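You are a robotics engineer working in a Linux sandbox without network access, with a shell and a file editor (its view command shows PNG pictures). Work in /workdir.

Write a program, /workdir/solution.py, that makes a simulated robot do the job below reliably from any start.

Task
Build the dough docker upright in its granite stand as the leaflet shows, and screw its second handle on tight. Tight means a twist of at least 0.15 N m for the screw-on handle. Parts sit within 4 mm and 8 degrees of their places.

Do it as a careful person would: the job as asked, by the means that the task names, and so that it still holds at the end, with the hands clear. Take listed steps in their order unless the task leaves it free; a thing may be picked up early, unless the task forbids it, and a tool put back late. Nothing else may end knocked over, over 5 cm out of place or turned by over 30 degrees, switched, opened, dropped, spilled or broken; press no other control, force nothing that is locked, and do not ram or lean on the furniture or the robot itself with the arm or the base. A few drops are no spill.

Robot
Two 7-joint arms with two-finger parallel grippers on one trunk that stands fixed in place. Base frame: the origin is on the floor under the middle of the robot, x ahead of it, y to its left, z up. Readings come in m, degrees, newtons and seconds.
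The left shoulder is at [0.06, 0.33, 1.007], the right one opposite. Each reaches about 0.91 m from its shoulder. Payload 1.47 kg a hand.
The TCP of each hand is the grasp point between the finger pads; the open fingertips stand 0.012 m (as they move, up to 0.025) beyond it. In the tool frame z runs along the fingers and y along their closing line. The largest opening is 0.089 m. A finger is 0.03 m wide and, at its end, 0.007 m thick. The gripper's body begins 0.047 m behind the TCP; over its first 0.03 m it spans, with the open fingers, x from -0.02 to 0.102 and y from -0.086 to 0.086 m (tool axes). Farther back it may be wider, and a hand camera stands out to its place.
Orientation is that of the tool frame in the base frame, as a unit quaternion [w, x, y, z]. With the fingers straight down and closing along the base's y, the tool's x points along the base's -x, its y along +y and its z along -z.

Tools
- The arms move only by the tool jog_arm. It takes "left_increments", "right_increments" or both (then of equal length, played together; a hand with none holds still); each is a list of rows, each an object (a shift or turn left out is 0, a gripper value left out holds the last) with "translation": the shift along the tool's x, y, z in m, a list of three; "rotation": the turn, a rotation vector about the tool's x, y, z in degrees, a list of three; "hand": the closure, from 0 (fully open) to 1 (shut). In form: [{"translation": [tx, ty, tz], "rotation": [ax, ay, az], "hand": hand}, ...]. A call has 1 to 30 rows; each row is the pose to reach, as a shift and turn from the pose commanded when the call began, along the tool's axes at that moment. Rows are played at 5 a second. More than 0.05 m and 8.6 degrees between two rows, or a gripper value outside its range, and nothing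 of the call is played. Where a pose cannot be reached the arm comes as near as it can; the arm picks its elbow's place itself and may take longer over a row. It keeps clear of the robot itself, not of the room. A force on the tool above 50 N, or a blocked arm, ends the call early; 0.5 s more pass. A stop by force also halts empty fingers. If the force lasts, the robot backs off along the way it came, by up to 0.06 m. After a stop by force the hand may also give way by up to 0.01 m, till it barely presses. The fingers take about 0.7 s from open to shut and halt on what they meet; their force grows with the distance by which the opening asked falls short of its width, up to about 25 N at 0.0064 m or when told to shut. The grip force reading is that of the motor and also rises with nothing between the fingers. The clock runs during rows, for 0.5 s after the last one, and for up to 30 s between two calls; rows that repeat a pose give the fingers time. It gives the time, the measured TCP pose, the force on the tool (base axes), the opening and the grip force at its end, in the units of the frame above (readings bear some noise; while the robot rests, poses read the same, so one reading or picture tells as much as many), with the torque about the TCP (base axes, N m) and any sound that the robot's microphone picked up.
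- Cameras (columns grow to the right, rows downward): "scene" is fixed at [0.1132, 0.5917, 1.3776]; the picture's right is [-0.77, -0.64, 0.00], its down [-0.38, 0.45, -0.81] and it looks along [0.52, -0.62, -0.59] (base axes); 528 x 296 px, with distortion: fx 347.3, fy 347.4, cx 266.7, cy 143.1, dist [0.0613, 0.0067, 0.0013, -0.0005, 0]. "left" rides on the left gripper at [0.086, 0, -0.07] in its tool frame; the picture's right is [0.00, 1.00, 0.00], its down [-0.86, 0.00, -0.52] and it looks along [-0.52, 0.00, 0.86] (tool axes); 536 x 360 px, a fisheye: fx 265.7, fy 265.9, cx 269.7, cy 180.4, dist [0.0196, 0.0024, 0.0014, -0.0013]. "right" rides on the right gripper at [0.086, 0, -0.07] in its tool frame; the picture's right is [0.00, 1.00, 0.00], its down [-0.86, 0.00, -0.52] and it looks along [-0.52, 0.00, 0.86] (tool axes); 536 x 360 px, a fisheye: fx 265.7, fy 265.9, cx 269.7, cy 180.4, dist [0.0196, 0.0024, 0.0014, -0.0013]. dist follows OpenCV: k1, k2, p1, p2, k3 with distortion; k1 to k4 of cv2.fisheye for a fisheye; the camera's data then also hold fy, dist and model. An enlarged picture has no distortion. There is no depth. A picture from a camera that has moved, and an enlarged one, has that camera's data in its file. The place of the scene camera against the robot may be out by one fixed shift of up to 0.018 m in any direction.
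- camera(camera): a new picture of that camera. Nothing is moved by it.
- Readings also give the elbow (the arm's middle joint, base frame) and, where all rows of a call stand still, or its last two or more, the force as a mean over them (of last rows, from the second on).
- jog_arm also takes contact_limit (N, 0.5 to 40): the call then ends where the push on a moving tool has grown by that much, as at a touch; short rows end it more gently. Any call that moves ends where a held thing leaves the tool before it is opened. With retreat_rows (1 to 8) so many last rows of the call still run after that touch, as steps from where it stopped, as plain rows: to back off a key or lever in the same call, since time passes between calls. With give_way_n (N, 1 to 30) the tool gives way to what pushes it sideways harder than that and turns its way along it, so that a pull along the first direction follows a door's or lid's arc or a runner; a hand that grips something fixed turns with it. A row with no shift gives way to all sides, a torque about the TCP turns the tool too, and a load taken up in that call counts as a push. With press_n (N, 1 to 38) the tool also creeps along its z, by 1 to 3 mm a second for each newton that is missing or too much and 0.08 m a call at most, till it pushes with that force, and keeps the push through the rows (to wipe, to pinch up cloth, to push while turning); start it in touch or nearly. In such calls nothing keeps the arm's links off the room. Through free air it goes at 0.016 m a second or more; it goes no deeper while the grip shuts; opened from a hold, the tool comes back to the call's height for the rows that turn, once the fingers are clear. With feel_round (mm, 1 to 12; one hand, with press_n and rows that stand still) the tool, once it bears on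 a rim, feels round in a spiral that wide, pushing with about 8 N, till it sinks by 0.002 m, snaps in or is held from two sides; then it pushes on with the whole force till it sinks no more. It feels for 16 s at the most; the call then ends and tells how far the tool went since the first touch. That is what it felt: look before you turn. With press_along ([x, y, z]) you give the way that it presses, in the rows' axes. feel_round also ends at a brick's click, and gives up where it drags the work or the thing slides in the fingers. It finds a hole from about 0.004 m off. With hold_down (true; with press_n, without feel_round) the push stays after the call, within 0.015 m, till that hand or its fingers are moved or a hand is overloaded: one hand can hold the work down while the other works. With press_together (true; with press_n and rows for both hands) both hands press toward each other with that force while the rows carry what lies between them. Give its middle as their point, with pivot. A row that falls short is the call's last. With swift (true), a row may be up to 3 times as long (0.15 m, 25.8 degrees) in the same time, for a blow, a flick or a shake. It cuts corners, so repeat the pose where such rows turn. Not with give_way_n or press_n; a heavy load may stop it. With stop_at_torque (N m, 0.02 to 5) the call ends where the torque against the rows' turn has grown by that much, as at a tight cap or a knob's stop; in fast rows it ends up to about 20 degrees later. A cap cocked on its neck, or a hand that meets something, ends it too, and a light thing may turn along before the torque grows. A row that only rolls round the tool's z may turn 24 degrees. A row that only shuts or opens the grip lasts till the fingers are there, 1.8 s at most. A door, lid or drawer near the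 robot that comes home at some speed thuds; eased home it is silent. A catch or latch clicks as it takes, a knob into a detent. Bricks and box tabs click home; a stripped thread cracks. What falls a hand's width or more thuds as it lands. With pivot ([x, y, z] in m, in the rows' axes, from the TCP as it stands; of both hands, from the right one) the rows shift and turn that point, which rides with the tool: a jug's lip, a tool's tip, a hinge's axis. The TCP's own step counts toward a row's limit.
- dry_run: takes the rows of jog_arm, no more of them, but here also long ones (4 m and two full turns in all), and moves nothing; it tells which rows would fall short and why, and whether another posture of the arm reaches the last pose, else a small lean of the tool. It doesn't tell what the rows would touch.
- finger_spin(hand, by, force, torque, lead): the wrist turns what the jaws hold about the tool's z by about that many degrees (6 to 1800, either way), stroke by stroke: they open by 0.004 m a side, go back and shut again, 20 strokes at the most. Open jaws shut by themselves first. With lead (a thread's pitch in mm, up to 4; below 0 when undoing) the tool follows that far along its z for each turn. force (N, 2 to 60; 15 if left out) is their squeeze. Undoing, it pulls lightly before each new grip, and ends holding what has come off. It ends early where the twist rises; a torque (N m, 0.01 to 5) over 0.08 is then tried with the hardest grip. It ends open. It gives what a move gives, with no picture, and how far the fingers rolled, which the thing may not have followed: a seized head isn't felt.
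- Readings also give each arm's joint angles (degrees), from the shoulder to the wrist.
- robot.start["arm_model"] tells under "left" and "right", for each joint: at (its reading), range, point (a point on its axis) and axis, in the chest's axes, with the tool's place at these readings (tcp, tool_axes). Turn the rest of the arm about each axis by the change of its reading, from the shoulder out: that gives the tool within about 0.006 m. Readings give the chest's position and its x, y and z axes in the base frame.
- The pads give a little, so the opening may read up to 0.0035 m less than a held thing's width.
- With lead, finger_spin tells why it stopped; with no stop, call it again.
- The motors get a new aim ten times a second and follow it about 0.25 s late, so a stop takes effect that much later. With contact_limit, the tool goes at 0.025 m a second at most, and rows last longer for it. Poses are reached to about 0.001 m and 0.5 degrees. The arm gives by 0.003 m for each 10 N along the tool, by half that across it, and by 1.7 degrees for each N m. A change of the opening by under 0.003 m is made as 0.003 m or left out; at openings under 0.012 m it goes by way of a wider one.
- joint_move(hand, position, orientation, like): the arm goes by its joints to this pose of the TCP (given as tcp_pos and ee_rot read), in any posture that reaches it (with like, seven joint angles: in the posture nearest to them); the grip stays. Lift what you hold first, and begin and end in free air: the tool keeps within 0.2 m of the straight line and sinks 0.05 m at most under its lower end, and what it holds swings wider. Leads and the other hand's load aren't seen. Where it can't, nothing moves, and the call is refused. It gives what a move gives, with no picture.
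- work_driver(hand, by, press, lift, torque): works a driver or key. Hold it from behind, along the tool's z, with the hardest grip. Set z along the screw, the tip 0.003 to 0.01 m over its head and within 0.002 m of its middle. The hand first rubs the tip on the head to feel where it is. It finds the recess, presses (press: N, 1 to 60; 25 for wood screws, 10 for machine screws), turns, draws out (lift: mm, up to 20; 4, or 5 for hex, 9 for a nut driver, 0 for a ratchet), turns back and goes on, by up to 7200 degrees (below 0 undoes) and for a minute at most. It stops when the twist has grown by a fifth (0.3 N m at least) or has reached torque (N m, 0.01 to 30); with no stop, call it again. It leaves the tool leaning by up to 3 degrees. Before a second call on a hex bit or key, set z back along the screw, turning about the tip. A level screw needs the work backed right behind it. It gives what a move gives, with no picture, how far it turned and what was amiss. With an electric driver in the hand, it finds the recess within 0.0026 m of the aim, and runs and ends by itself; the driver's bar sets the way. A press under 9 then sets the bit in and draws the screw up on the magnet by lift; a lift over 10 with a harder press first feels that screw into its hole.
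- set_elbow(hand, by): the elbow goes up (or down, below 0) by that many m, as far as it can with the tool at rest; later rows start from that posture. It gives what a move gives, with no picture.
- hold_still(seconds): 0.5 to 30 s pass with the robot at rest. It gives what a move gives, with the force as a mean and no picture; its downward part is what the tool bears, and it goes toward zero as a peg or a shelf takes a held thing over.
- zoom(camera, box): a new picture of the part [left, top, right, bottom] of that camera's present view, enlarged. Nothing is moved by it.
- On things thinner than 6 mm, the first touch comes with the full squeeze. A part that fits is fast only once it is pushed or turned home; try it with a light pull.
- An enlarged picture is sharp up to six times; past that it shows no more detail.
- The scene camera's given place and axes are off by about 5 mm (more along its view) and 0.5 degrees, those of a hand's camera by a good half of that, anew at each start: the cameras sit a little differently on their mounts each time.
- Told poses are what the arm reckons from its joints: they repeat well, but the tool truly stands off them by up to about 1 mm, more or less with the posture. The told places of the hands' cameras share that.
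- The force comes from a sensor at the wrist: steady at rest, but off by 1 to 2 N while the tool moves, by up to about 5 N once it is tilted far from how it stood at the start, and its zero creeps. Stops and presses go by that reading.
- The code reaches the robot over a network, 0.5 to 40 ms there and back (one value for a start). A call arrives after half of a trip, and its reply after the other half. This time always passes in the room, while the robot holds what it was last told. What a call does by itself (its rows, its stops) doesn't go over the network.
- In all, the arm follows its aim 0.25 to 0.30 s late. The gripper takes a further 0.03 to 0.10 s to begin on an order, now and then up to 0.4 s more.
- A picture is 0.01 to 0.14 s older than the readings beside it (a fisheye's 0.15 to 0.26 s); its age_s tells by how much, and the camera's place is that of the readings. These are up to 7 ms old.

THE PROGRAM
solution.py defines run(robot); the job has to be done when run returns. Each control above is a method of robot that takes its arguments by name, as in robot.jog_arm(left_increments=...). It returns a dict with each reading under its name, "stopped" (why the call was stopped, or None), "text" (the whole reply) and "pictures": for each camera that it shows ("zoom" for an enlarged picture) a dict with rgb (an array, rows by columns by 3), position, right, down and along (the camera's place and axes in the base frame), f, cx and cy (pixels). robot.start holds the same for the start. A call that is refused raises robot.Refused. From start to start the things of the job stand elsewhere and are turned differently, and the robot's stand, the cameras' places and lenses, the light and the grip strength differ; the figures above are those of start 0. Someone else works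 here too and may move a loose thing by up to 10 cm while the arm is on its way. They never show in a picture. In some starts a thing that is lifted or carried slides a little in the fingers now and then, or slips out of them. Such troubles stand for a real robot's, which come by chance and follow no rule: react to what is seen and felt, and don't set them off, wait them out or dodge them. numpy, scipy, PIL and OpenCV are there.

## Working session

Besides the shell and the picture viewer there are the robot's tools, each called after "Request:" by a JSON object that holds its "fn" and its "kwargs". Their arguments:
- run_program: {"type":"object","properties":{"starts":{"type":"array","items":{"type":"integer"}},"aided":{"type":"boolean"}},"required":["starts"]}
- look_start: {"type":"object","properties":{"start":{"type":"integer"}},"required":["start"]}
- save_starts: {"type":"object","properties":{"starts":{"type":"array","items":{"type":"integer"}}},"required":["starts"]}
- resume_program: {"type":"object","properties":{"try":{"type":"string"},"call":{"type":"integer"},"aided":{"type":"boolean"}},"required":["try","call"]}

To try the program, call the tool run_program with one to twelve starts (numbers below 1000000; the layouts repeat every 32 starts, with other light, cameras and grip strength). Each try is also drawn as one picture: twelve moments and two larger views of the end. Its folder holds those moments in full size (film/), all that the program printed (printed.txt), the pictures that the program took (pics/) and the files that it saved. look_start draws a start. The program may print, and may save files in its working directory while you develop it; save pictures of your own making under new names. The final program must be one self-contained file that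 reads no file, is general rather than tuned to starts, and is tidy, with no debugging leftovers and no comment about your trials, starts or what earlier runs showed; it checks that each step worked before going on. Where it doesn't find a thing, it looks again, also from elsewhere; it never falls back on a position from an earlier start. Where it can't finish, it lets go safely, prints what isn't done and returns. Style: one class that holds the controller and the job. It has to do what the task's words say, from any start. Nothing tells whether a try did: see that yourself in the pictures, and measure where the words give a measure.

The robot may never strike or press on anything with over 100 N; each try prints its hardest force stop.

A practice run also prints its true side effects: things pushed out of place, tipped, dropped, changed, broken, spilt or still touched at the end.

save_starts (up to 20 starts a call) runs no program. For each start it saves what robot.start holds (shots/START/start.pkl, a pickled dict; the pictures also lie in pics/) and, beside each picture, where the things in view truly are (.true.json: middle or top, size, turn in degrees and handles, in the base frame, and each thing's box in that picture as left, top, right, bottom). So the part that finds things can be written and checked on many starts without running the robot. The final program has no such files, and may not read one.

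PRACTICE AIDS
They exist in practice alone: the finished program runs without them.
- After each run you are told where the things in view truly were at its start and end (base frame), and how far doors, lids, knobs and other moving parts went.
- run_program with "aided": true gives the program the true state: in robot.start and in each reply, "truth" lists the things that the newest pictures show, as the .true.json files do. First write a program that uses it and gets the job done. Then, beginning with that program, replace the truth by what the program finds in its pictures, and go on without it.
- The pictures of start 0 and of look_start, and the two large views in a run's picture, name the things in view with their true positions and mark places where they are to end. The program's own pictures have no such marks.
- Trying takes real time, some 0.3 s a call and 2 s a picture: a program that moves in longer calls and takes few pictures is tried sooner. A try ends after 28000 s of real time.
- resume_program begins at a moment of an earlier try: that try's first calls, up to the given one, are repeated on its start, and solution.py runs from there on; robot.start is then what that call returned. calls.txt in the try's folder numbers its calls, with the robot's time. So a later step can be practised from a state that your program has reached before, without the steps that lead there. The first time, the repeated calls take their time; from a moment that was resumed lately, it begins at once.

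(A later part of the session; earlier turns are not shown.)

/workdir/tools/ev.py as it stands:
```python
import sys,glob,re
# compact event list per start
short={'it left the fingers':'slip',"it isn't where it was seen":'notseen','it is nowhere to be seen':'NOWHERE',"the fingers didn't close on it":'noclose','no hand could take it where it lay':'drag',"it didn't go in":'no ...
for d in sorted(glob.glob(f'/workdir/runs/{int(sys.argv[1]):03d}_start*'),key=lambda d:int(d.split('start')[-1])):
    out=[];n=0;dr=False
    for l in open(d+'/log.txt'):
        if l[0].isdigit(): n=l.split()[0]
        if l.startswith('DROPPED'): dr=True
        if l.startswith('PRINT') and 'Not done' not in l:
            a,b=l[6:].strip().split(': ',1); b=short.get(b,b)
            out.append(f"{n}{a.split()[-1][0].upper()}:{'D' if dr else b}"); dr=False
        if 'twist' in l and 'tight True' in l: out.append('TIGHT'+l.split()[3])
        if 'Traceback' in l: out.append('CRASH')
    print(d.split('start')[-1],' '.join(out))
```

```bash
cd /workdir && python tools/ev.py 22 && cat tools/sh.py && grep -n "PRINT\|=====" runs/022_start78/log.txt | tail -32
```

```text
40 44A:slip 166S:slip TIGHT0.82
43 235W:gone 460H:it has come off the axle 535H:it has come off the axle 603H:nothread TIGHT0.55
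44 342W:slip TIGHT0.66
47 331W:noclose 463H:nothread 500H:nothread 531H:nothread 567H:nothread 601H:nothread TIGHT0.73
64 394H:joint_move was refused: it found no way there; nothing moved 396H:joint_move was refused: it found no way there; nothing moved TIGHT0.61
65 43A:slip 247S:gone 456H:joint_move was refused: it found no way there; nothing moved 458H:joint_move was refused: it found no way there; nothing moved TIGHT0.78
66 TIGHT0.84
67 256W:noclose TIGHT0.77
73 374H:drag TIGHT0.69
74 TIGHT0.73
77 60W:gone TIGHT0.92
78 202W:slip 260S:slip 397W:notseen 443W:drag 506W:noline 510W:noline 511W:there is nowhere to put it 512W:there is nowhere to put it 513W:there is nowhere to put it 514W:there is nowhere to put it 515W:there is nowhere to put it 516W:there is nowhere to put it 517W:there is nowhere to put it 518W:there is nowhere to put it 519W:there is nowhere to put it 520W:there is nowhere to put it 521W:there is nowhere to put it 522W:there is nowhere to put it 523W:there is nowhere to put it 524W:there is nowhere to put it 525W:there is nowhere to put it 526W:there is nowhere to put it 527W:there is nowhere to put it 528W:there is nowhere to put it 529W:there is nowhere to put it 530W:there is nowhere to put it 531W:there is nowhere to put it 532W:there is nowhere to put it 533W:there is nowhere to put it 534W:there is nowhere to put it 535W:there is nowhere to put it 535W:there is nowhere to put it 536W:there is nowhere to put it 537W:there is nowhere to put it
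import sys,re,glob
# sh.py RUN.START from to [grep]
r,s=sys.argv[1].split('.'); a,b=int(sys.argv[2]),int(sys.argv[3]); n=0
for l in open(f'/workdir/runs/{int(r):03d}_start{s}/log.txt'):
    if l[0].isdigit(): n=int(l.split()[0])
    if a<=n<=b and (len(sys.argv)<5 or re.search(sys.argv[4],l)):
        l=re.sub(r"\{'like[^}]*\} ","",l); l=re.sub(r" t [\d.]+ "," ",l); l=re.sub(r"\(\w+ hand\)","",l); l=re.sub(r" +"," ",l).replace(', ',',')
        print(l.rstrip()[:170])
780:PRINT spiked wheel: it can't be lined up with its place
782:PRINT spiked wheel: there is nowhere to put it
784:PRINT spiked wheel: there is nowhere to put it
786:PRINT spiked wheel: there is nowhere to put it
788:PRINT spiked wheel: there is nowhere to put it
790:PRINT spiked wheel: there is nowhere to put it
792:PRINT spiked wheel: there is nowhere to put it
794:PRINT spiked wheel: there is nowhere to put it
796:PRINT spiked wheel: there is nowhere to put it
798:PRINT spiked wheel: there is nowhere to put it
800:PRINT spiked wheel: there is nowhere to put it
802:PRINT spiked wheel: there is nowhere to put it
804:PRINT spiked wheel: there is nowhere to put it
806:PRINT spiked wheel: there is nowhere to put it
808:PRINT spiked wheel: there is nowhere to put it
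810:PRINT spiked wheel: there is nowhere to put it
812:PRINT spiked wheel: there is nowhere to put it
814:PRINT spiked wheel: there is nowhere to put it
816:PRINT spiked wheel: there is nowhere to put it
818:PRINT spiked wheel: there is nowhere to put it
820:PRINT spiked wheel: there is nowhere to put it
822:PRINT spiked wheel: there is nowhere to put it
824:PRINT spiked wheel: there is nowhere to put it
826:PRINT spiked wheel: there is nowhere to put it
828:PRINT spiked wheel: there is nowhere to put it
830:PRINT spiked wheel: there is nowhere to put it
831:PRINT Not done (gave up on the spiked wheel). Still to go on: spiked wheel, steel collar, screw-on handle.
832:PRINT Not done: the screw-on handle isn't screwed down tight.
833:PRINT withdrawal: there is nowhere to put it
835:PRINT withdrawal: there is nowhere to put it
837:PRINT withdrawal: there is nowhere to put it
847:  > persist ======== built 13 setbacks 3 withdrawal cpu 1.7
```

```bash
cd /workdir && python tools/sh.py 22.78 196 215; echo ...; python tools/sh.py 22.78 388 513
```

```text
196 zoom left {'box': [202,118,334,251]}
 best_fit spiked wheel [0.6497 0.2361 0.7532] sup 0.91 tilt 0.1 hd 55.5 ERR [-0.3 0.1 1.2] T0 Y-154.0
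 settled spiked wheel [0.6497 0.2361 0.7525] sup 0.90 tilt 0.0 hd 55.5 ERR [-0.3 0.1 0.5] T0 Y-154.0
197 jog_arm l {'n': 1,'hand': 0.21} [0.6349,0.2141,0.8297] q [20,28,-2,106,-35,44,99] w 0.0699 F [0.1,-0.9,-0.3] Tz 0.04
198 jog_arm l {'n': 1} [0.643,0.2245,0.8043] q [19,32,-3,105,-36,41,99] w 0.0699 F [0.2,-1.0,-0.4] Tz 0.06
199 jog_arm l {'contact_limit': 5,'n': 8} [0.6495,0.2351,0.7754] q [18,35,-4,104,-37,38,100] w 0.0699 F [0.3,-0.8,-0.3] Tz 0.05
200 jog_arm l {'n': 1,'hand': 0.53} [0.6484,0.2352,0.7756] q [18,35,-4,105,-37,38,100] w 0.0561 F [0.5,-0.8,-0.2] Tz 0.06
201 jog_arm l {'n': 2} [0.6439,0.2283,0.835] q [18,28,-2,105,-34,44,96] w 0.0561 F [0.2,-0.9,-0.6] Tz 0.05
 > plan_delivery final True cost 0.06 place [ 0.6439 -0.1795 0.8985] q [42. 34. 0. 74. -4. 47. 9.] cpu 0.3
202 joint_move l [0.6085,-0.1481,0.9959] q [43,34,-1,75,-4,47,10] w 0.042 F [-0.1,-0.8,-0.4] Tz 0.06 STOP stopped : the held thing left the tool; the commanded pose is no
PRINT spiked wheel: it left the fingers
203 jog_arm l {'n': 3} [0.5859,-0.1333,1.049] q [43,26,-1,77,-4,52,11] w 0.042 F [-0.1,-0.4,-0.7] Tz 0.04
204 jog_arm l {'n': 1,'hand': 0.0} [0.5869,-0.1337,1.0491] q [43,27,-1,77,-4,52,10] w 0.0888 F [0.0,-0.5,-0.4] Tz 0.04
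205 joint_move l [0.5401,0.3406,1.0497] q [-1,-12,0,120,1,56,-2] w 0.0888 F [0.1,-0.6,-0.4] Tz 0.03
206 hold_still l {} [0.5406,0.3405,1.0497] q [-1,-11,0,120,1,56,-2] w 0.0888 F [0.14,-0.71,-0.41] Tz 0.05
207 camera left {}
208 joint_move l [0.7062,0.3204,1.0496] q [0,10,1,106,-2,30,2] w 0.0888 F [0.0,-0.6,-0.7] Tz 0.06
209 hold_still l {} [0.7061,0.3196,1.05] q [0,10,1,106,-2,30,2] w 0.0888 F [0.36,-0.94,-0.42] Tz 0.09
210 camera left {}
211 joint_move l [0.5888,0.0834,1.0504] q [12,2,13,110,-1,43,1] w 0.0888 F [0.0,-0.5,-0.6] Tz 0.03
212 hold_still l {} [0.5898,0.0839,1.0502] q [12,2,13,110,-1,43,1] w 0.0888 F [0.21,-0.52,-0.45] Tz 0.04
213 camera left {}
214 joint_move l [0.4597,0.3705,1.1201] q [-6,-27,-1,122,2,70,-7] w 0.0888 F [0.2,-0.9,-0.4] Tz 0.05
215 jog_arm r {'n': 1,'hand': 0.0} [0.4601,-0.3701,1.12] q [-6,-26,0,122,2,70,-7] w 0.0888 F [0.2,-0.1,-0.5] Tz -0.01
...
388 jog_arm r {'n': 2} [0.6427,-0.1805,0.999] q [14,13,2,101,-2,51,6] w 0.0297 F [1.2,-0.4,-0.2] Tz -0.02
389 jog_arm r {'contact_limit': 4,'n': 12} [0.6423,-0.1805,0.9539] q [14,15,1,106,-2,44,7] w 0.0297 F [0.8,-0.4,-0.1] Tz -0.01
390 jog_arm r {'n': 1,'hand': 0.49} [0.6423,-0.1805,0.9539] q [14,15,1,106,-2,44,7] w 0.0456 F [0.6,-0.6,-0.1] Tz 0.0
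391 jog_arm r {'n': 3} [0.6263,-0.1831,1.0115] q [13,9,2,104,-2,51,7] w 0.0456 F [0.6,-0.7,-0.1] Tz 0.01
392 hold_still r {} [0.6264,-0.1832,1.0116] q [13,9,2,104,-2,51,7] w 0.0456 F [0.59,-0.61,-0.12] Tz 0.0
393 zoom right {'box': [222,123,322,223]}
 level_fit red spacer [ 0.6449 -0.1796 0.926 ] sup 0.73 tilt 0.0 hd 54.3 ERR [-0.1 -0.6 0. ] T0 Y49.0
 > persist ======== built 13 setbacks 0 red spacer cpu 6.3
394 jog_arm r {'n': 1,'hand': 0.0} [0.6263,-0.1832,1.0115] q [13,9,2,104,-2,51,7] w 0.0885 F [0.6,-0.7,-0.1] Tz 0.0
395 joint_move r [0.5599,-0.5908,0.8825] q [-24,16,-1,116,-14,37,45] w 0.0885 F [0.9,-0.3,0.3] Tz -0.04
396 hold_still r {} [0.56,-0.5896,0.8825] q [-24,16,-1,116,-14,37,45] w 0.0885 F [0.92,-0.63,0.18] Tz -0.04
397 zoom right {'box': [214,119,328,233]}
 best_fit spiked wheel [ 0.5618 -0.5921 0.7534] sup 0.30 tilt 46.8 hd -57.9 ERR [ -82.2 -413.1 -73.6] T0 Y81.0
 settled spiked wheel [ 0.5618 -0.5924 0.7525] sup 0.23 tilt 0.0 hd -55.2 ERR [ -82.2 -413.4 -74.5] T0 Y81.0
PRINT spiked wheel: it isn't where it was seen
398 jog_arm r {'n': 3} [0.5528,-0.5758,0.9408] q [-23,9,-1,115,-12,45,44] w 0.0885 F [0.8,-0.8,0.1] Tz -0.03
399 joint_move r [0.5251,-0.3566,1.05] q [-4,-14,0,122,1,57,-4] w 0.0885 F [0.6,-0.7,-0.3] Tz -0.02
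400 hold_still r {} [0.5253,-0.3571,1.0499] q [-4,-14,0,122,1,57,-4] w 0.0885 F [0.61,-0.53,-0.11] Tz -0.02
401 camera right {}
402 joint_move r [0.6626,-0.3391,1.0494] q [-2,2,1,116,1,28,-2] w 0.0885 F [1.0,-0.5,-0.5] Tz 0.03
403 hold_still r {} [0.6621,-0.3396,1.0499] q [-2,1,1,116,2,27,-2] w 0.0885 F [0.52,-0.41,-0.62] Tz 0.02
404 camera right {}
405 joint_move r [0.5985,-0.0935,1.0503] q [10,3,13,109,0,43,-1] w 0.0885 F [0.6,-0.1,-0.4] Tz 0.0
406 hold_still r {} [0.5988,-0.0947,1.0503] q [10,3,13,109,0,43,-1] w 0.0885 F [0.42,-0.39,-0.49] Tz 0.0
407 camera right {}
408 joint_move r [0.4594,-0.3704,1.1202] q [-6,-27,-1,122,2,70,-7] w 0.0885 F [0.1,-0.7,0.1] Tz -0.01
409 joint_move l [0.5434,0.3861,1.0504] q [-7,-10,-1,118,2,57,-8] w 0.0888 F [0.4,-0.8,0.1] Tz 0.04
410 hold_still l {} [0.5432,0.3858,1.0503] q [-7,-10,-1,119,2,56,-8] w 0.0888 F [0.21,-0.73,-0.15] Tz 0.03
411 camera left {}
412 joint_move l [0.686,0.3248,1.0502] q [-3,6,4,111,-1,29,1] w 0.0888 F [0.4,-0.9,0.0] Tz 0.06
413 hold_still l {} [0.6861,0.3253,1.0498] q [-3,6,4,111,-2,28,1] w 0.0888 F [0.44,-0.79,-0.04] Tz 0.07
414 camera left {}
415 joint_move l [0.6217,0.0935,1.0508] q [23,7,-1,104,2,44,-4] w 0.0888 F [0.1,-0.5,-0.2] Tz 0.03
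416 hold_still l {} [0.6218,0.0935,1.0506] q [23,7,-1,104,2,44,-4] w 0.0888 F [0.26,-0.53,-0.23] Tz 0.02
417 camera left {}
 scene_in board [ 0.6402 -0.4647 0.7438] sup 0.74 tilt 0.1 hd -0.2
 scene_in board [0.6277 0.1468 0.7432] sup 0.78 tilt 0.2 hd 2.0
 scene_in wall [ 0.6802 -1.2448 1.74 ] sup 0.83 tilt 0.0 hd -0.0
 scene_in leaflet [ 0.9029 -0.1337 0.8739] sup 0.85 tilt 29.9 hd -1.1
 scene_in wooden holder [ 0.7388 -0.5351 0.7623] sup 0.65 tilt 0.0 hd 89.3
 scene_in granite stand [ 0.6444 -0.1795 0.761 ] sup 0.58 tilt 0.0 hd 54.5 ERR [ 0.4 -0.5 0. ] T0 Y-125.0
 scene_in screw-on handle [ 0.7833 -0.4062 0.7615] sup 0.76 tilt 89.9 hd -44.5 ERR [ 0.3 -1.2 -0.5] T91 Y-130.0
 scene_in spiked wheel [ 0.5613 -0.5914 0.7528] sup 0.42 tilt 18.9 hd -79.5 ERR [ -82.7 -412.4 -74.2] T0 Y81.0
 scene_in steel collar [ 0.8016 -0.3924 0.7468] sup 0.41 tilt 22.2 hd 179.3 ERR [239.6 200.6 -5.2] T0 Y137.0
 cpu scene_in 19.9
418 joint_move l [0.4604,0.3696,1.1194] q [-7,-26,0,122,2,70,-7] w 0.0888 F [0.6,-0.7,0.3] Tz 0.03
419 joint_move r [0.5584,-0.5926,0.8819] q [-29,15,0,116,13,36,-40] w 0.0885 F [0.5,-0.7,-0.2] Tz 0.0
420 hold_still r {} [0.5588,-0.5914,0.8829] q [-29,15,0,117,13,36,-39] w 0.0885 F [0.66,-0.45,-0.19] Tz -0.02
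421 zoom right {'box': [214,119,327,232]}
 best_fit spiked wheel [ 0.5643 -0.5934 0.7522] sup 0.36 tilt 22.5 hd -86.2 ERR [ -79.7 -414.4 -74.8] T0 Y81.0
 settled spiked wheel [ 0.5663 -0.5928 0.7603] sup 0.35 tilt 21.6 hd -87.4 ERR [ -77.7 -413.8 -66.7] T0 Y81.0
422 joint_move r [0.7068,-0.2114,0.9014] q [11,41,-1,69,1,70,40] w 0.0885 F [0.5,-0.7,-0.1] Tz -0.03
423 hold_still r {} [0.7067,-0.2116,0.9013] q [11,41,-1,69,1,70,40] w 0.0885 F [0.45,-0.78,0.03] Tz -0.03
424 camera right {}
 find spiked wheel [ 0.5466 -0.1786 0.7451] sup 0.33 tilt 21.5 hd -122.0 ERR [-71.4 -31.6 -40.9] T0 Y126.0
425 joint_move r [0.4939,-0.1776,1.036] q [23,-11,1,120,-13,63,60] w 0.0885 F [0.7,-0.6,0.2] Tz -0.03
426 joint_move r [0.5441,-0.1776,0.8751] q [21,8,0,126,-19,38,66] w 0.0885 F [0.5,-0.6,-0.1] Tz -0.01
427 hold_still r {} [0.5442,-0.1776,0.8752] q [21,8,0,126,-19,38,66] w 0.0885 F [0.53,-0.62,-0.07] Tz -0.01
428 zoom right {'box': [213,119,327,232]}
 best_fit spiked wheel [ 0.5607 -0.1874 0.7449] sup 0.22 tilt 45.0 hd -122.9 ERR [-57.3 -40.4 -41.1] T0 Y126.0
 settled spiked wheel [ 0.5613 -0.1892 0.7445] sup 0.21 tilt 0.0 hd -122.5 ERR [-56.7 -42.2 -41.5] T0 Y126.0
429 joint_move r [0.6036,-0.0765,1.0674] q [22,12,3,90,-1,63,1] w 0.0885 F [0.0,-0.6,-0.4] Tz -0.01
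430 joint_move r [0.6839,-0.0633,0.9015] q [23,48,1,58,-1,75,-6] w 0.0885 F [0.5,-0.5,0.0] Tz -0.04
431 hold_still r {} [0.684,-0.0634,0.9013] q [23,48,1,58,-1,74,-6] w 0.0885 F [0.42,-0.73,-0.07] Tz -0.04
432 camera right {}
 find spiked wheel [ 0.6184 -0.1469 0.787 ] sup 0.76 tilt 0.7 hd 5.9 ERR [0.4 0.1 1. ] T0 Y126.0
 find spiked wheel [0.7037 0.0207 0.7696] sup 0.33 tilt 84.1 hd -7.8 ERR [ 85.7 167.7 -16.4] T0 Y126.0
 cpu find 3.9
433 joint_move r [0.658,-0.2761,1.0664] q [5,12,0,90,0,63,0] w 0.0885 F [0.5,-0.7,-0.4] Tz 0.0
434 joint_move r [0.6156,-0.1469,0.9674] q [16,12,4,106,-8,48,25] w 0.0885 F [0.5,-0.5,-0.3] Tz -0.01
435 hold_still r {} [0.6156,-0.1468,0.9671] q [16,12,4,106,-8,48,25] w 0.0885 F [0.53,-0.31,-0.24] Tz -0.02
436 zoom right {'box': [220,112,323,215]}
 best_fit spiked wheel [ 0.619 -0.1472 0.7877] sup 0.68 tilt 0.9 hd 6.0 ERR [ 1. -0.2 1.7] T0 Y126.0
 settled spiked wheel [ 0.6187 -0.1471 0.7865] sup 0.67 tilt 0.0 hd 5.9 ERR [ 0.7 -0.1 0.5] T0 Y126.0
 > plan_pick None cpu 0.2
437 joint_move r [0.4598,-0.3702,1.1199] q [-6,-27,0,122,2,70,-7] w 0.0885 F [0.5,-0.7,-0.1] Tz -0.01
438 jog_arm l {'n': 1,'hand': 1.0} [0.4606,0.3706,1.1207] q [-7,-26,0,121,2,70,-7] w 0.0 F [0.2,-0.7,-0.4] Tz 0.03
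439 joint_move l [0.5725,-0.1013,0.8462] q [37,40,0,120,-12,-40,5] w 0.0 F [0.2,-0.3,-0.7] Tz 0.02
440 jog_arm l {'n': 2} [0.6095,-0.1374,0.8262] q [37,49,1,106,-12,-34,5] w 0.0 F [0.1,-0.2,-0.6] Tz 0.02
441 jog_arm l {'contact_limit': 3,'n': 4} [0.6097,-0.1376,0.8147] q [37,50,0,105,-11,-36,5] w 0.0 F [0.4,-0.3,0.1] Tz 0.02 STOP stopped in row 4 : the force on the tool c
442 jog_arm l {'press_n': 7,'press_along': [-0.86,0.0,0.5],'n': 15} [0.6084,-0.0969,0.814] q [32,48,1,111,-16,-40,5] w 0.0 F [-1.5,-2.9,7.2] Tz 0.0
443 jog_arm l {'n': 2} [0.5953,-0.0787,0.8638] q [30,38,2,119,-18,-37,7] w 0.0 F [0.3,-0.1,-0.5] Tz 0.0
PRINT spiked wheel: no hand could take it where it lay
444 jog_arm l {'n': 3} [0.5584,-0.0417,0.8944] q [28,27,2,132,-20,-39,7] w 0.0 F [0.3,-0.4,-0.8] Tz 0.02
445 jog_arm l {'n': 1,'hand': 0.0} [0.5586,-0.0422,0.8945] q [28,27,2,131,-20,-39,7] w 0.0888 F [0.4,-0.4,-0.6] Tz 0.01
446 joint_move l [0.5,0.3774,1.0503] q [-6,-19,-1,127,2,57,-8] w 0.0888 F [0.4,-0.5,-0.2] Tz 0.03
447 hold_still l {} [0.5004,0.377,1.0502] q [-6,-19,-1,127,2,57,-8] w 0.0888 F [0.32,-0.7,-0.14] Tz 0.04
448 camera left {}
449 joint_move l [0.6855,0.2998,1.0495] q [-2,6,5,111,-5,28,7] w 0.0888 F [0.5,-0.8,0.1] Tz 0.06
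450 hold_still l {} [0.6854,0.3003,1.0498] q [-2,6,5,111,-5,28,7] w 0.0888 F [0.52,-0.88,-0.1] Tz 0.07
451 camera left {}
452 joint_move l [0.6137,0.0983,1.0492] q [22,5,1,106,2,43,-4] w 0.0888 F [0.4,-0.5,0.0] Tz 0.02
453 hold_still l {} [0.6136,0.0982,1.0496] q [22,5,1,106,2,43,-4] w 0.0888 F [0.32,-0.53,-0.12] Tz 0.02
454 camera left {}
455 joint_move l [0.4605,0.3691,1.1196] q [-6,-26,0,121,2,70,-7] w 0.0888 F [0.2,-0.7,-0.3] Tz 0.03
456 joint_move r [0.4996,-0.3435,1.0497] q [-2,-19,0,127,1,57,-2] w 0.0885 F [0.4,-0.5,-0.2] Tz -0.01
457 hold_still r {} [0.4996,-0.3438,1.0499] q [-2,-19,0,127,1,57,-2] w 0.0885 F [0.4,-0.69,-0.38] Tz -0.01
458 camera right {}
459 joint_move r [0.6606,-0.3194,1.0494] q [-1,1,2,116,-1,28,2] w 0.0885 F [0.0,-0.2,-0.9] Tz -0.02
460 hold_still r {} [0.6603,-0.3195,1.0499] q [-1,1,2,117,-1,27,2] w 0.0885 F [0.29,-0.2,-0.85] Tz -0.01
461 camera right {}
462 joint_move r [0.5945,-0.1009,1.0507] q [10,2,13,110,0,43,-2] w 0.0885 F [-0.4,-0.2,-0.8] Tz -0.02
463 hold_still r {} [0.595,-0.1018,1.0501] q [10,2,13,110,1,43,-2] w 0.0885 F [0.21,-0.37,-0.65] Tz -0.01
464 camera right {}
 scene_in board [ 0.6397 -0.4645 0.7441] sup 0.76 tilt 0.1 hd -0.2
 scene_in board [0.6276 0.1471 0.7433] sup 0.77 tilt 0.3 hd 2.1
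 scene_in wall [ 0.6797 -1.2448 1.74 ] sup 0.83 tilt 0.0 hd -0.0
 scene_in leaflet [ 0.9028 -0.1337 0.8738] sup 0.86 tilt 29.9 hd -0.9
 scene_in wooden holder [ 0.7388 -0.5353 0.7621] sup 0.65 tilt 0.0 hd 0.0
 scene_in granite stand [ 0.6443 -0.1791 0.761 ] sup 0.64 tilt 0.0 hd 54.5 ERR [ 0.3 -0.1 -0. ] T0 Y-125.0
 scene_in screw-on handle [ 0.7833 -0.4061 0.7612] sup 0.78 tilt 90.3 hd -29.1 ERR [ 0.3 -1.1 -0.8] T91 Y-130.0
 scene_in spiked wheel [ 0.5612 -0.5911 0.7527] sup 0.48 tilt 20.5 hd -105.0 ERR [ -82.8 -412.1 -74.3] T0 Y81.0
 scene_in steel collar [ 1.0354 -0.1735 0.745 ] sup 0.50 tilt 23.1 hd -45.1 ERR [473.4 419.5 -7. ] T0 Y137.0
 cpu scene_in 27.4
465 joint_move r [0.5594,-0.5898,0.8836] q [-29,15,-1,117,13,36,-39] w 0.0885 F [0.4,-0.5,-0.4] Tz -0.02
466 hold_still r {} [0.5596,-0.5899,0.8838] q [-29,15,-1,116,13,36,-39] w 0.0885 F [0.23,-0.52,-0.36] Tz -0.01
467 zoom right {'box': [216,120,329,232]}
 best_fit spiked wheel [ 0.5641 -0.593 0.7524] sup 0.34 tilt 22.4 hd -116.6 ERR [ -79.9 -414. -74.6] T0 Y81.0
 settled spiked wheel [ 0.5635 -0.5923 0.7531] sup 0.27 tilt 18.4 hd -116.2 ERR [ -80.5 -413.3 -73.9] T0 Y81.0
468 joint_move r [0.7114,-0.2521,0.8889] q [3,50,-2,56,15,82,58] w 0.0885 F [0.0,-0.6,0.1] Tz -0.05
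469 hold_still r {} [0.7113,-0.2519,0.8887] q [3,50,-2,56,15,82,58] w 0.0885 F [0.1,-0.59,0.16] Tz -0.04
470 camera right {}
 find spiked wheel [ 0.8274 -0.0828 0.7698] sup 0.42 tilt 88.5 hd 132.0 ERR [183.4 96.2 -57.2] T0 Y81.0
 find spiked wheel [ 0.6837 -0.2013 0.8123] sup 0.33 tilt 83.2 hd -3.0 ERR [ 39.7 -22.3 -14.7] T0 Y81.0
 cpu find 3.6
471 joint_move r [0.7611,-0.0456,0.9557] q [33,45,-1,68,-55,54,91] w 0.0885 F [0.3,0.0,-0.9] Tz -0.06
472 joint_move r [0.7606,-0.0447,0.8768] q [32,50,-1,70,-61,50,99] w 0.0885 F [0.4,-0.3,-0.8] Tz -0.03
473 hold_still r {} [0.7616,-0.0447,0.8768] q [32,51,-1,70,-61,50,99] w 0.0885 F [0.33,-0.13,-0.89] Tz -0.02
474 zoom right {'box': [217,122,325,231]}
 best_fit spiked wheel [ 0.8362 -0.0983 0.7694] sup 0.32 tilt 71.8 hd -155.3 ERR [192.2 80.7 -57.6] T0 Y81.0
 settled spiked wheel [ 0.8366 -0.1006 0.7678] sup 0.29 tilt 72.8 hd -156.1 ERR [192.6 78.4 -59.2] T0 Y81.0
475 joint_move r [0.7152,-0.2012,0.937] q [11,44,1,58,-1,78,11] w 0.0885 F [0.3,-0.6,-0.2] Tz -0.03
476 hold_still r {} [0.7153,-0.2012,0.9374] q [11,44,1,58,-1,78,11] w 0.0885 F [0.33,-0.64,-0.19] Tz -0.03
477 zoom right {'box': [215,121,329,235]}
 best_fit spiked wheel [ 0.667 -0.1887 0.812 ] sup 0.26 tilt 67.4 hd 35.3 ERR [ 23. -9.7 -15. ] T0 Y81.0
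 settled spiked wheel [ 0.6669 -0.1872 0.7865] sup 0.21 tilt 0.0 hd 36.4 ERR [ 22.9 -8.2 -40.5] T0 Y81.0
478 joint_move r [0.6843,-0.0627,0.9009] q [23,48,0,58,0,74,-7] w 0.0885 F [0.3,-0.8,0.2] Tz -0.04
479 hold_still r {} [0.6842,-0.0628,0.9007] q [23,47,0,58,0,74,-7] w 0.0885 F [0.27,-0.62,-0.11] Tz -0.04
480 camera right {}
 find spiked wheel [ 0.6051 -0.0969 0.7703] sup 0.35 tilt 79.1 hd -48.7 ERR [-5.9 1.1 2.3] T90 Y53.0
 find spiked wheel [0.5904 0.016 0.7701] sup 0.31 tilt 87.4 hd -144.8 ERR [-20.6 114. 2.1] T90 Y53.0
 cpu find 4.1
481 joint_move r [0.5537,-0.0952,1.0611] q [34,13,-3,86,-15,81,94] w 0.0885 F [0.7,-0.5,-0.4] Tz -0.07
482 joint_move r [0.6039,-0.0948,0.9014] q [29,27,-1,93,-17,61,97] w 0.0885 F [0.4,-0.5,-0.5] Tz -0.04
483 hold_still r {} [0.604,-0.0947,0.9017] q [29,26,-1,93,-17,61,97] w 0.0885 F [0.57,-0.53,-0.33] Tz -0.05
484 zoom right {'box': [217,122,327,232]}
 best_fit spiked wheel [ 0.6167 -0.1063 0.7716] sup 0.36 tilt 80.5 hd 7.5 ERR [ 5.7 -8.3 3.6] T90 Y53.0
 settled spiked wheel [ 0.6167 -0.1063 0.7716] sup 0.36 tilt 80.5 hd 7.5 ERR [ 5.7 -8.3 3.6] T90 Y53.0
485 joint_move r [0.5533,-0.0951,1.0614] q [32,13,0,86,-16,81,95] w 0.0885 F [0.4,-0.5,-0.6] Tz -0.04
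486 joint_move r [0.6218,-0.0378,0.8843] q [22,38,0,78,16,67,76] w 0.0885 F [0.0,-0.3,-0.3] Tz -0.06
487 hold_still r {} [0.6218,-0.0386,0.8833] q [22,38,0,78,16,67,76] w 0.0885 F [0.19,-0.61,-0.22] Tz -0.04
488 zoom right {'box': [214,122,328,235]}
 best_fit spiked wheel [0.5753 0.0006 0.7697] sup 0.16 tilt 90.1 hd -162.6 ERR [-35.7 98.6 1.7] T90 Y53.0
 settled spiked wheel [0.5749 0.0011 0.7505] sup 0.15 tilt 12.7 hd -161.7 ERR [-36.1 99.1 -17.5] T90 Y53.0
489 joint_move r [0.4842,-0.07,0.8881] q [31,7,5,124,-21,44,-100] w 0.0885 F [0.3,-0.3,-0.4] Tz -0.04
490 hold_still r {} [0.4842,-0.07,0.8883] q [31,7,5,124,-21,44,-100] w 0.0885 F [0.39,-0.29,-0.46] Tz -0.04
491 camera right {}
 find spiked wheel [ 0.6104 -0.0988 0.7697] sup 0.55 tilt 89.3 hd 113.7 ERR [-0.6 -0.8 1.7] T90 Y53.0
 find spiked wheel [ 0.6744 -0.2342 0.7871] sup 0.38 tilt 2.0 hd -1.7 ERR [ 30.4 -55.2 -39.9] T0 Y81.0
 cpu find 3.5
492 joint_move r [0.5786,-0.0437,0.8846] q [33,29,1,92,-18,61,-77] w 0.0885 F [0.6,-0.2,-0.3] Tz -0.06
493 hold_still r {} [0.5786,-0.0436,0.8846] q [33,29,1,93,-18,61,-77] w 0.0885 F [0.44,-0.22,-0.36] Tz -0.05
494 zoom right {'box': [216,121,328,233]}
 best_fit spiked wheel [ 0.6116 -0.0983 0.7702] sup 0.56 tilt 90.7 hd -36.3 ERR [ 0.6 -0.3 2.2] T90 Y53.0
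 settled spiked wheel [ 0.6128 -0.1003 0.7679] sup 0.54 tilt 90.7 hd -41.9 ERR [ 1.8 -2.3 -0.1] T90 Y53.0
 > plan_pick spiked wheel w 0.055 right cost 3.70 tilt 50 at [-0.01 0. 0.027] cpu 0.4
495 joint_move r [0.5636,-0.0628,0.8231] q [39,27,1,112,-59,48,-60] w 0.0885 F [0.6,-0.2,-0.7] Tz -0.06
496 hold_still r {} [0.5634,-0.0626,0.8228] q [39,27,1,112,-59,48,-60] w 0.0885 F [0.62,-0.07,-0.83] Tz -0.07
497 zoom right {'box': [206,119,337,250]}
 best_fit spiked wheel [ 0.6118 -0.0989 0.7688] sup 0.78 tilt 90.2 hd -33.4 ERR [ 0.8 -0.9 0.8] T90 Y53.0
 settled spiked wheel [ 0.6139 -0.1005 0.7679] sup 0.72 tilt 89.1 hd 140.8 ERR [ 2.9 -2.5 -0.1] T90 Y53.0
498 jog_arm r {'n': 1,'hand': 0.21} [0.5634,-0.0626,0.8228] q [39,27,1,112,-59,48,-60] w 0.0696 F [0.7,-0.1,-0.9] Tz -0.07
499 jog_arm r {'n': 2} [0.5812,-0.0753,0.8015] q [37,31,0,110,-60,44,-60] w 0.0696 F [0.4,0.0,-0.4] Tz -0.06
500 jog_arm r {'contact_limit': 5,'n': 8} [0.5966,-0.0873,0.7777] q [35,34,-2,108,-62,42,-59] w 0.0696 F [0.6,0.0,-0.8] Tz -0.08
501 jog_arm r {'n': 1,'hand': 0.53} [0.5957,-0.0871,0.7777] q [35,34,-2,108,-62,42,-59] w 0.0561 F [0.6,0.0,-0.5] Tz -0.08
502 jog_arm r {'n': 2} [0.5853,-0.0785,0.8366] q [35,27,1,110,-57,47,-64] w 0.0561 F [0.5,0.1,-1.0] Tz -0.08
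 > plan_delivery final True cost 0.17 place [ 0.6443 -0.1791 0.9335] q [ 1. 2. -0. 123. 66. 43. -101.] cpu 0.2
503 joint_move r [0.5348,-0.0796,0.9974] q [36,6,6,112,-46,62,-78] w 0.0561 F [0.5,-0.1,-0.7] Tz -0.06
504 joint_move r [0.6129,-0.2244,0.9973] q [6,2,-6,123,66,42,-101] w 0.0561 F [-0.5,0.3,-1.4] Tz -0.11
505 hold_still r {} [0.6129,-0.2235,0.9976] q [6,2,-6,123,66,42,-101] w 0.0561 F [-0.6,0.13,-1.31] Tz -0.11
506 zoom right {'box': [176,132,371,327]}
 in_fingers spiked wheel [ 0.618 -0.2165 0.9761] sup 0.62 tilt 0.9 hd 55.7 ERR [ 0. -0.5 -0.9] T1 Y26.0
 level_fit spiked wheel [ 0.6444 -0.1797 0.917 ] sup 0.25 tilt 0.0 hd 53.5 ERR [ 0.4 -0.7 -0. ] T0 Y24.0
PRINT spiked wheel: it can't be lined up with its place
507 jog_arm r {'n': 3} [0.6129,-0.2231,1.0574] q [6,-2,-6,119,59,46,-91] w 0.0561 F [-0.8,0.3,-1.4] Tz -0.13
 > plan_delivery final True cost 0.17 place [ 0.6443 -0.1791 0.9335] q [ 0. 2. -0. 122. 66. 43. -100.] cpu 0.2
508 joint_move r [0.6133,-0.223,0.9967] q [6,2,-6,122,66,43,-100] w 0.0561 F [-0.5,-0.2,-1.2] Tz -0.08
509 hold_still r {} [0.6133,-0.2222,0.9961] q [6,2,-6,122,66,43,-100] w 0.0561 F [-0.51,0.14,-1.22] Tz -0.08
510 zoom right {'box': [175,132,372,329]}
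 in_fingers spiked wheel [ 0.618 -0.2152 0.9751] sup 0.69 tilt 0.4 hd 55.7 ERR [ 0. -1.2 -0.9] T2 Y26.0
 level_fit spiked wheel [ 0.6443 -0.1799 0.917 ] sup 0.27 tilt 0.0 hd 53.5 ERR [ 0.3 -0.9 -0. ] T0 Y24.0
PRINT spiked wheel: it can't be lined up with its place
511 jog_arm r {'n': 2} [0.6128,-0.2231,1.0564] q [6,-2,-6,118,58,47,-90] w 0.0561 F [-0.4,0.1,-1.2] Tz -0.09
PRINT spiked wheel: there is nowhere to put it
512 jog_arm r {'n': 3} [0.6126,-0.2229,1.1162] q [5,-4,-6,113,52,53,-81] w 0.0561 F [-0.3,0.1,-1.3] Tz -0.09
PRINT spiked wheel: there is nowhere to put it
513 jog_arm r {'n': 3} [0.6128,-0.2228,1.1763] q [5,-5,-6,105,48,59,-74] w 0.0561 F [-0.4,0.3,-1.3] Tz -0.11
PRINT spiked wheel: there is nowhere to put it
```

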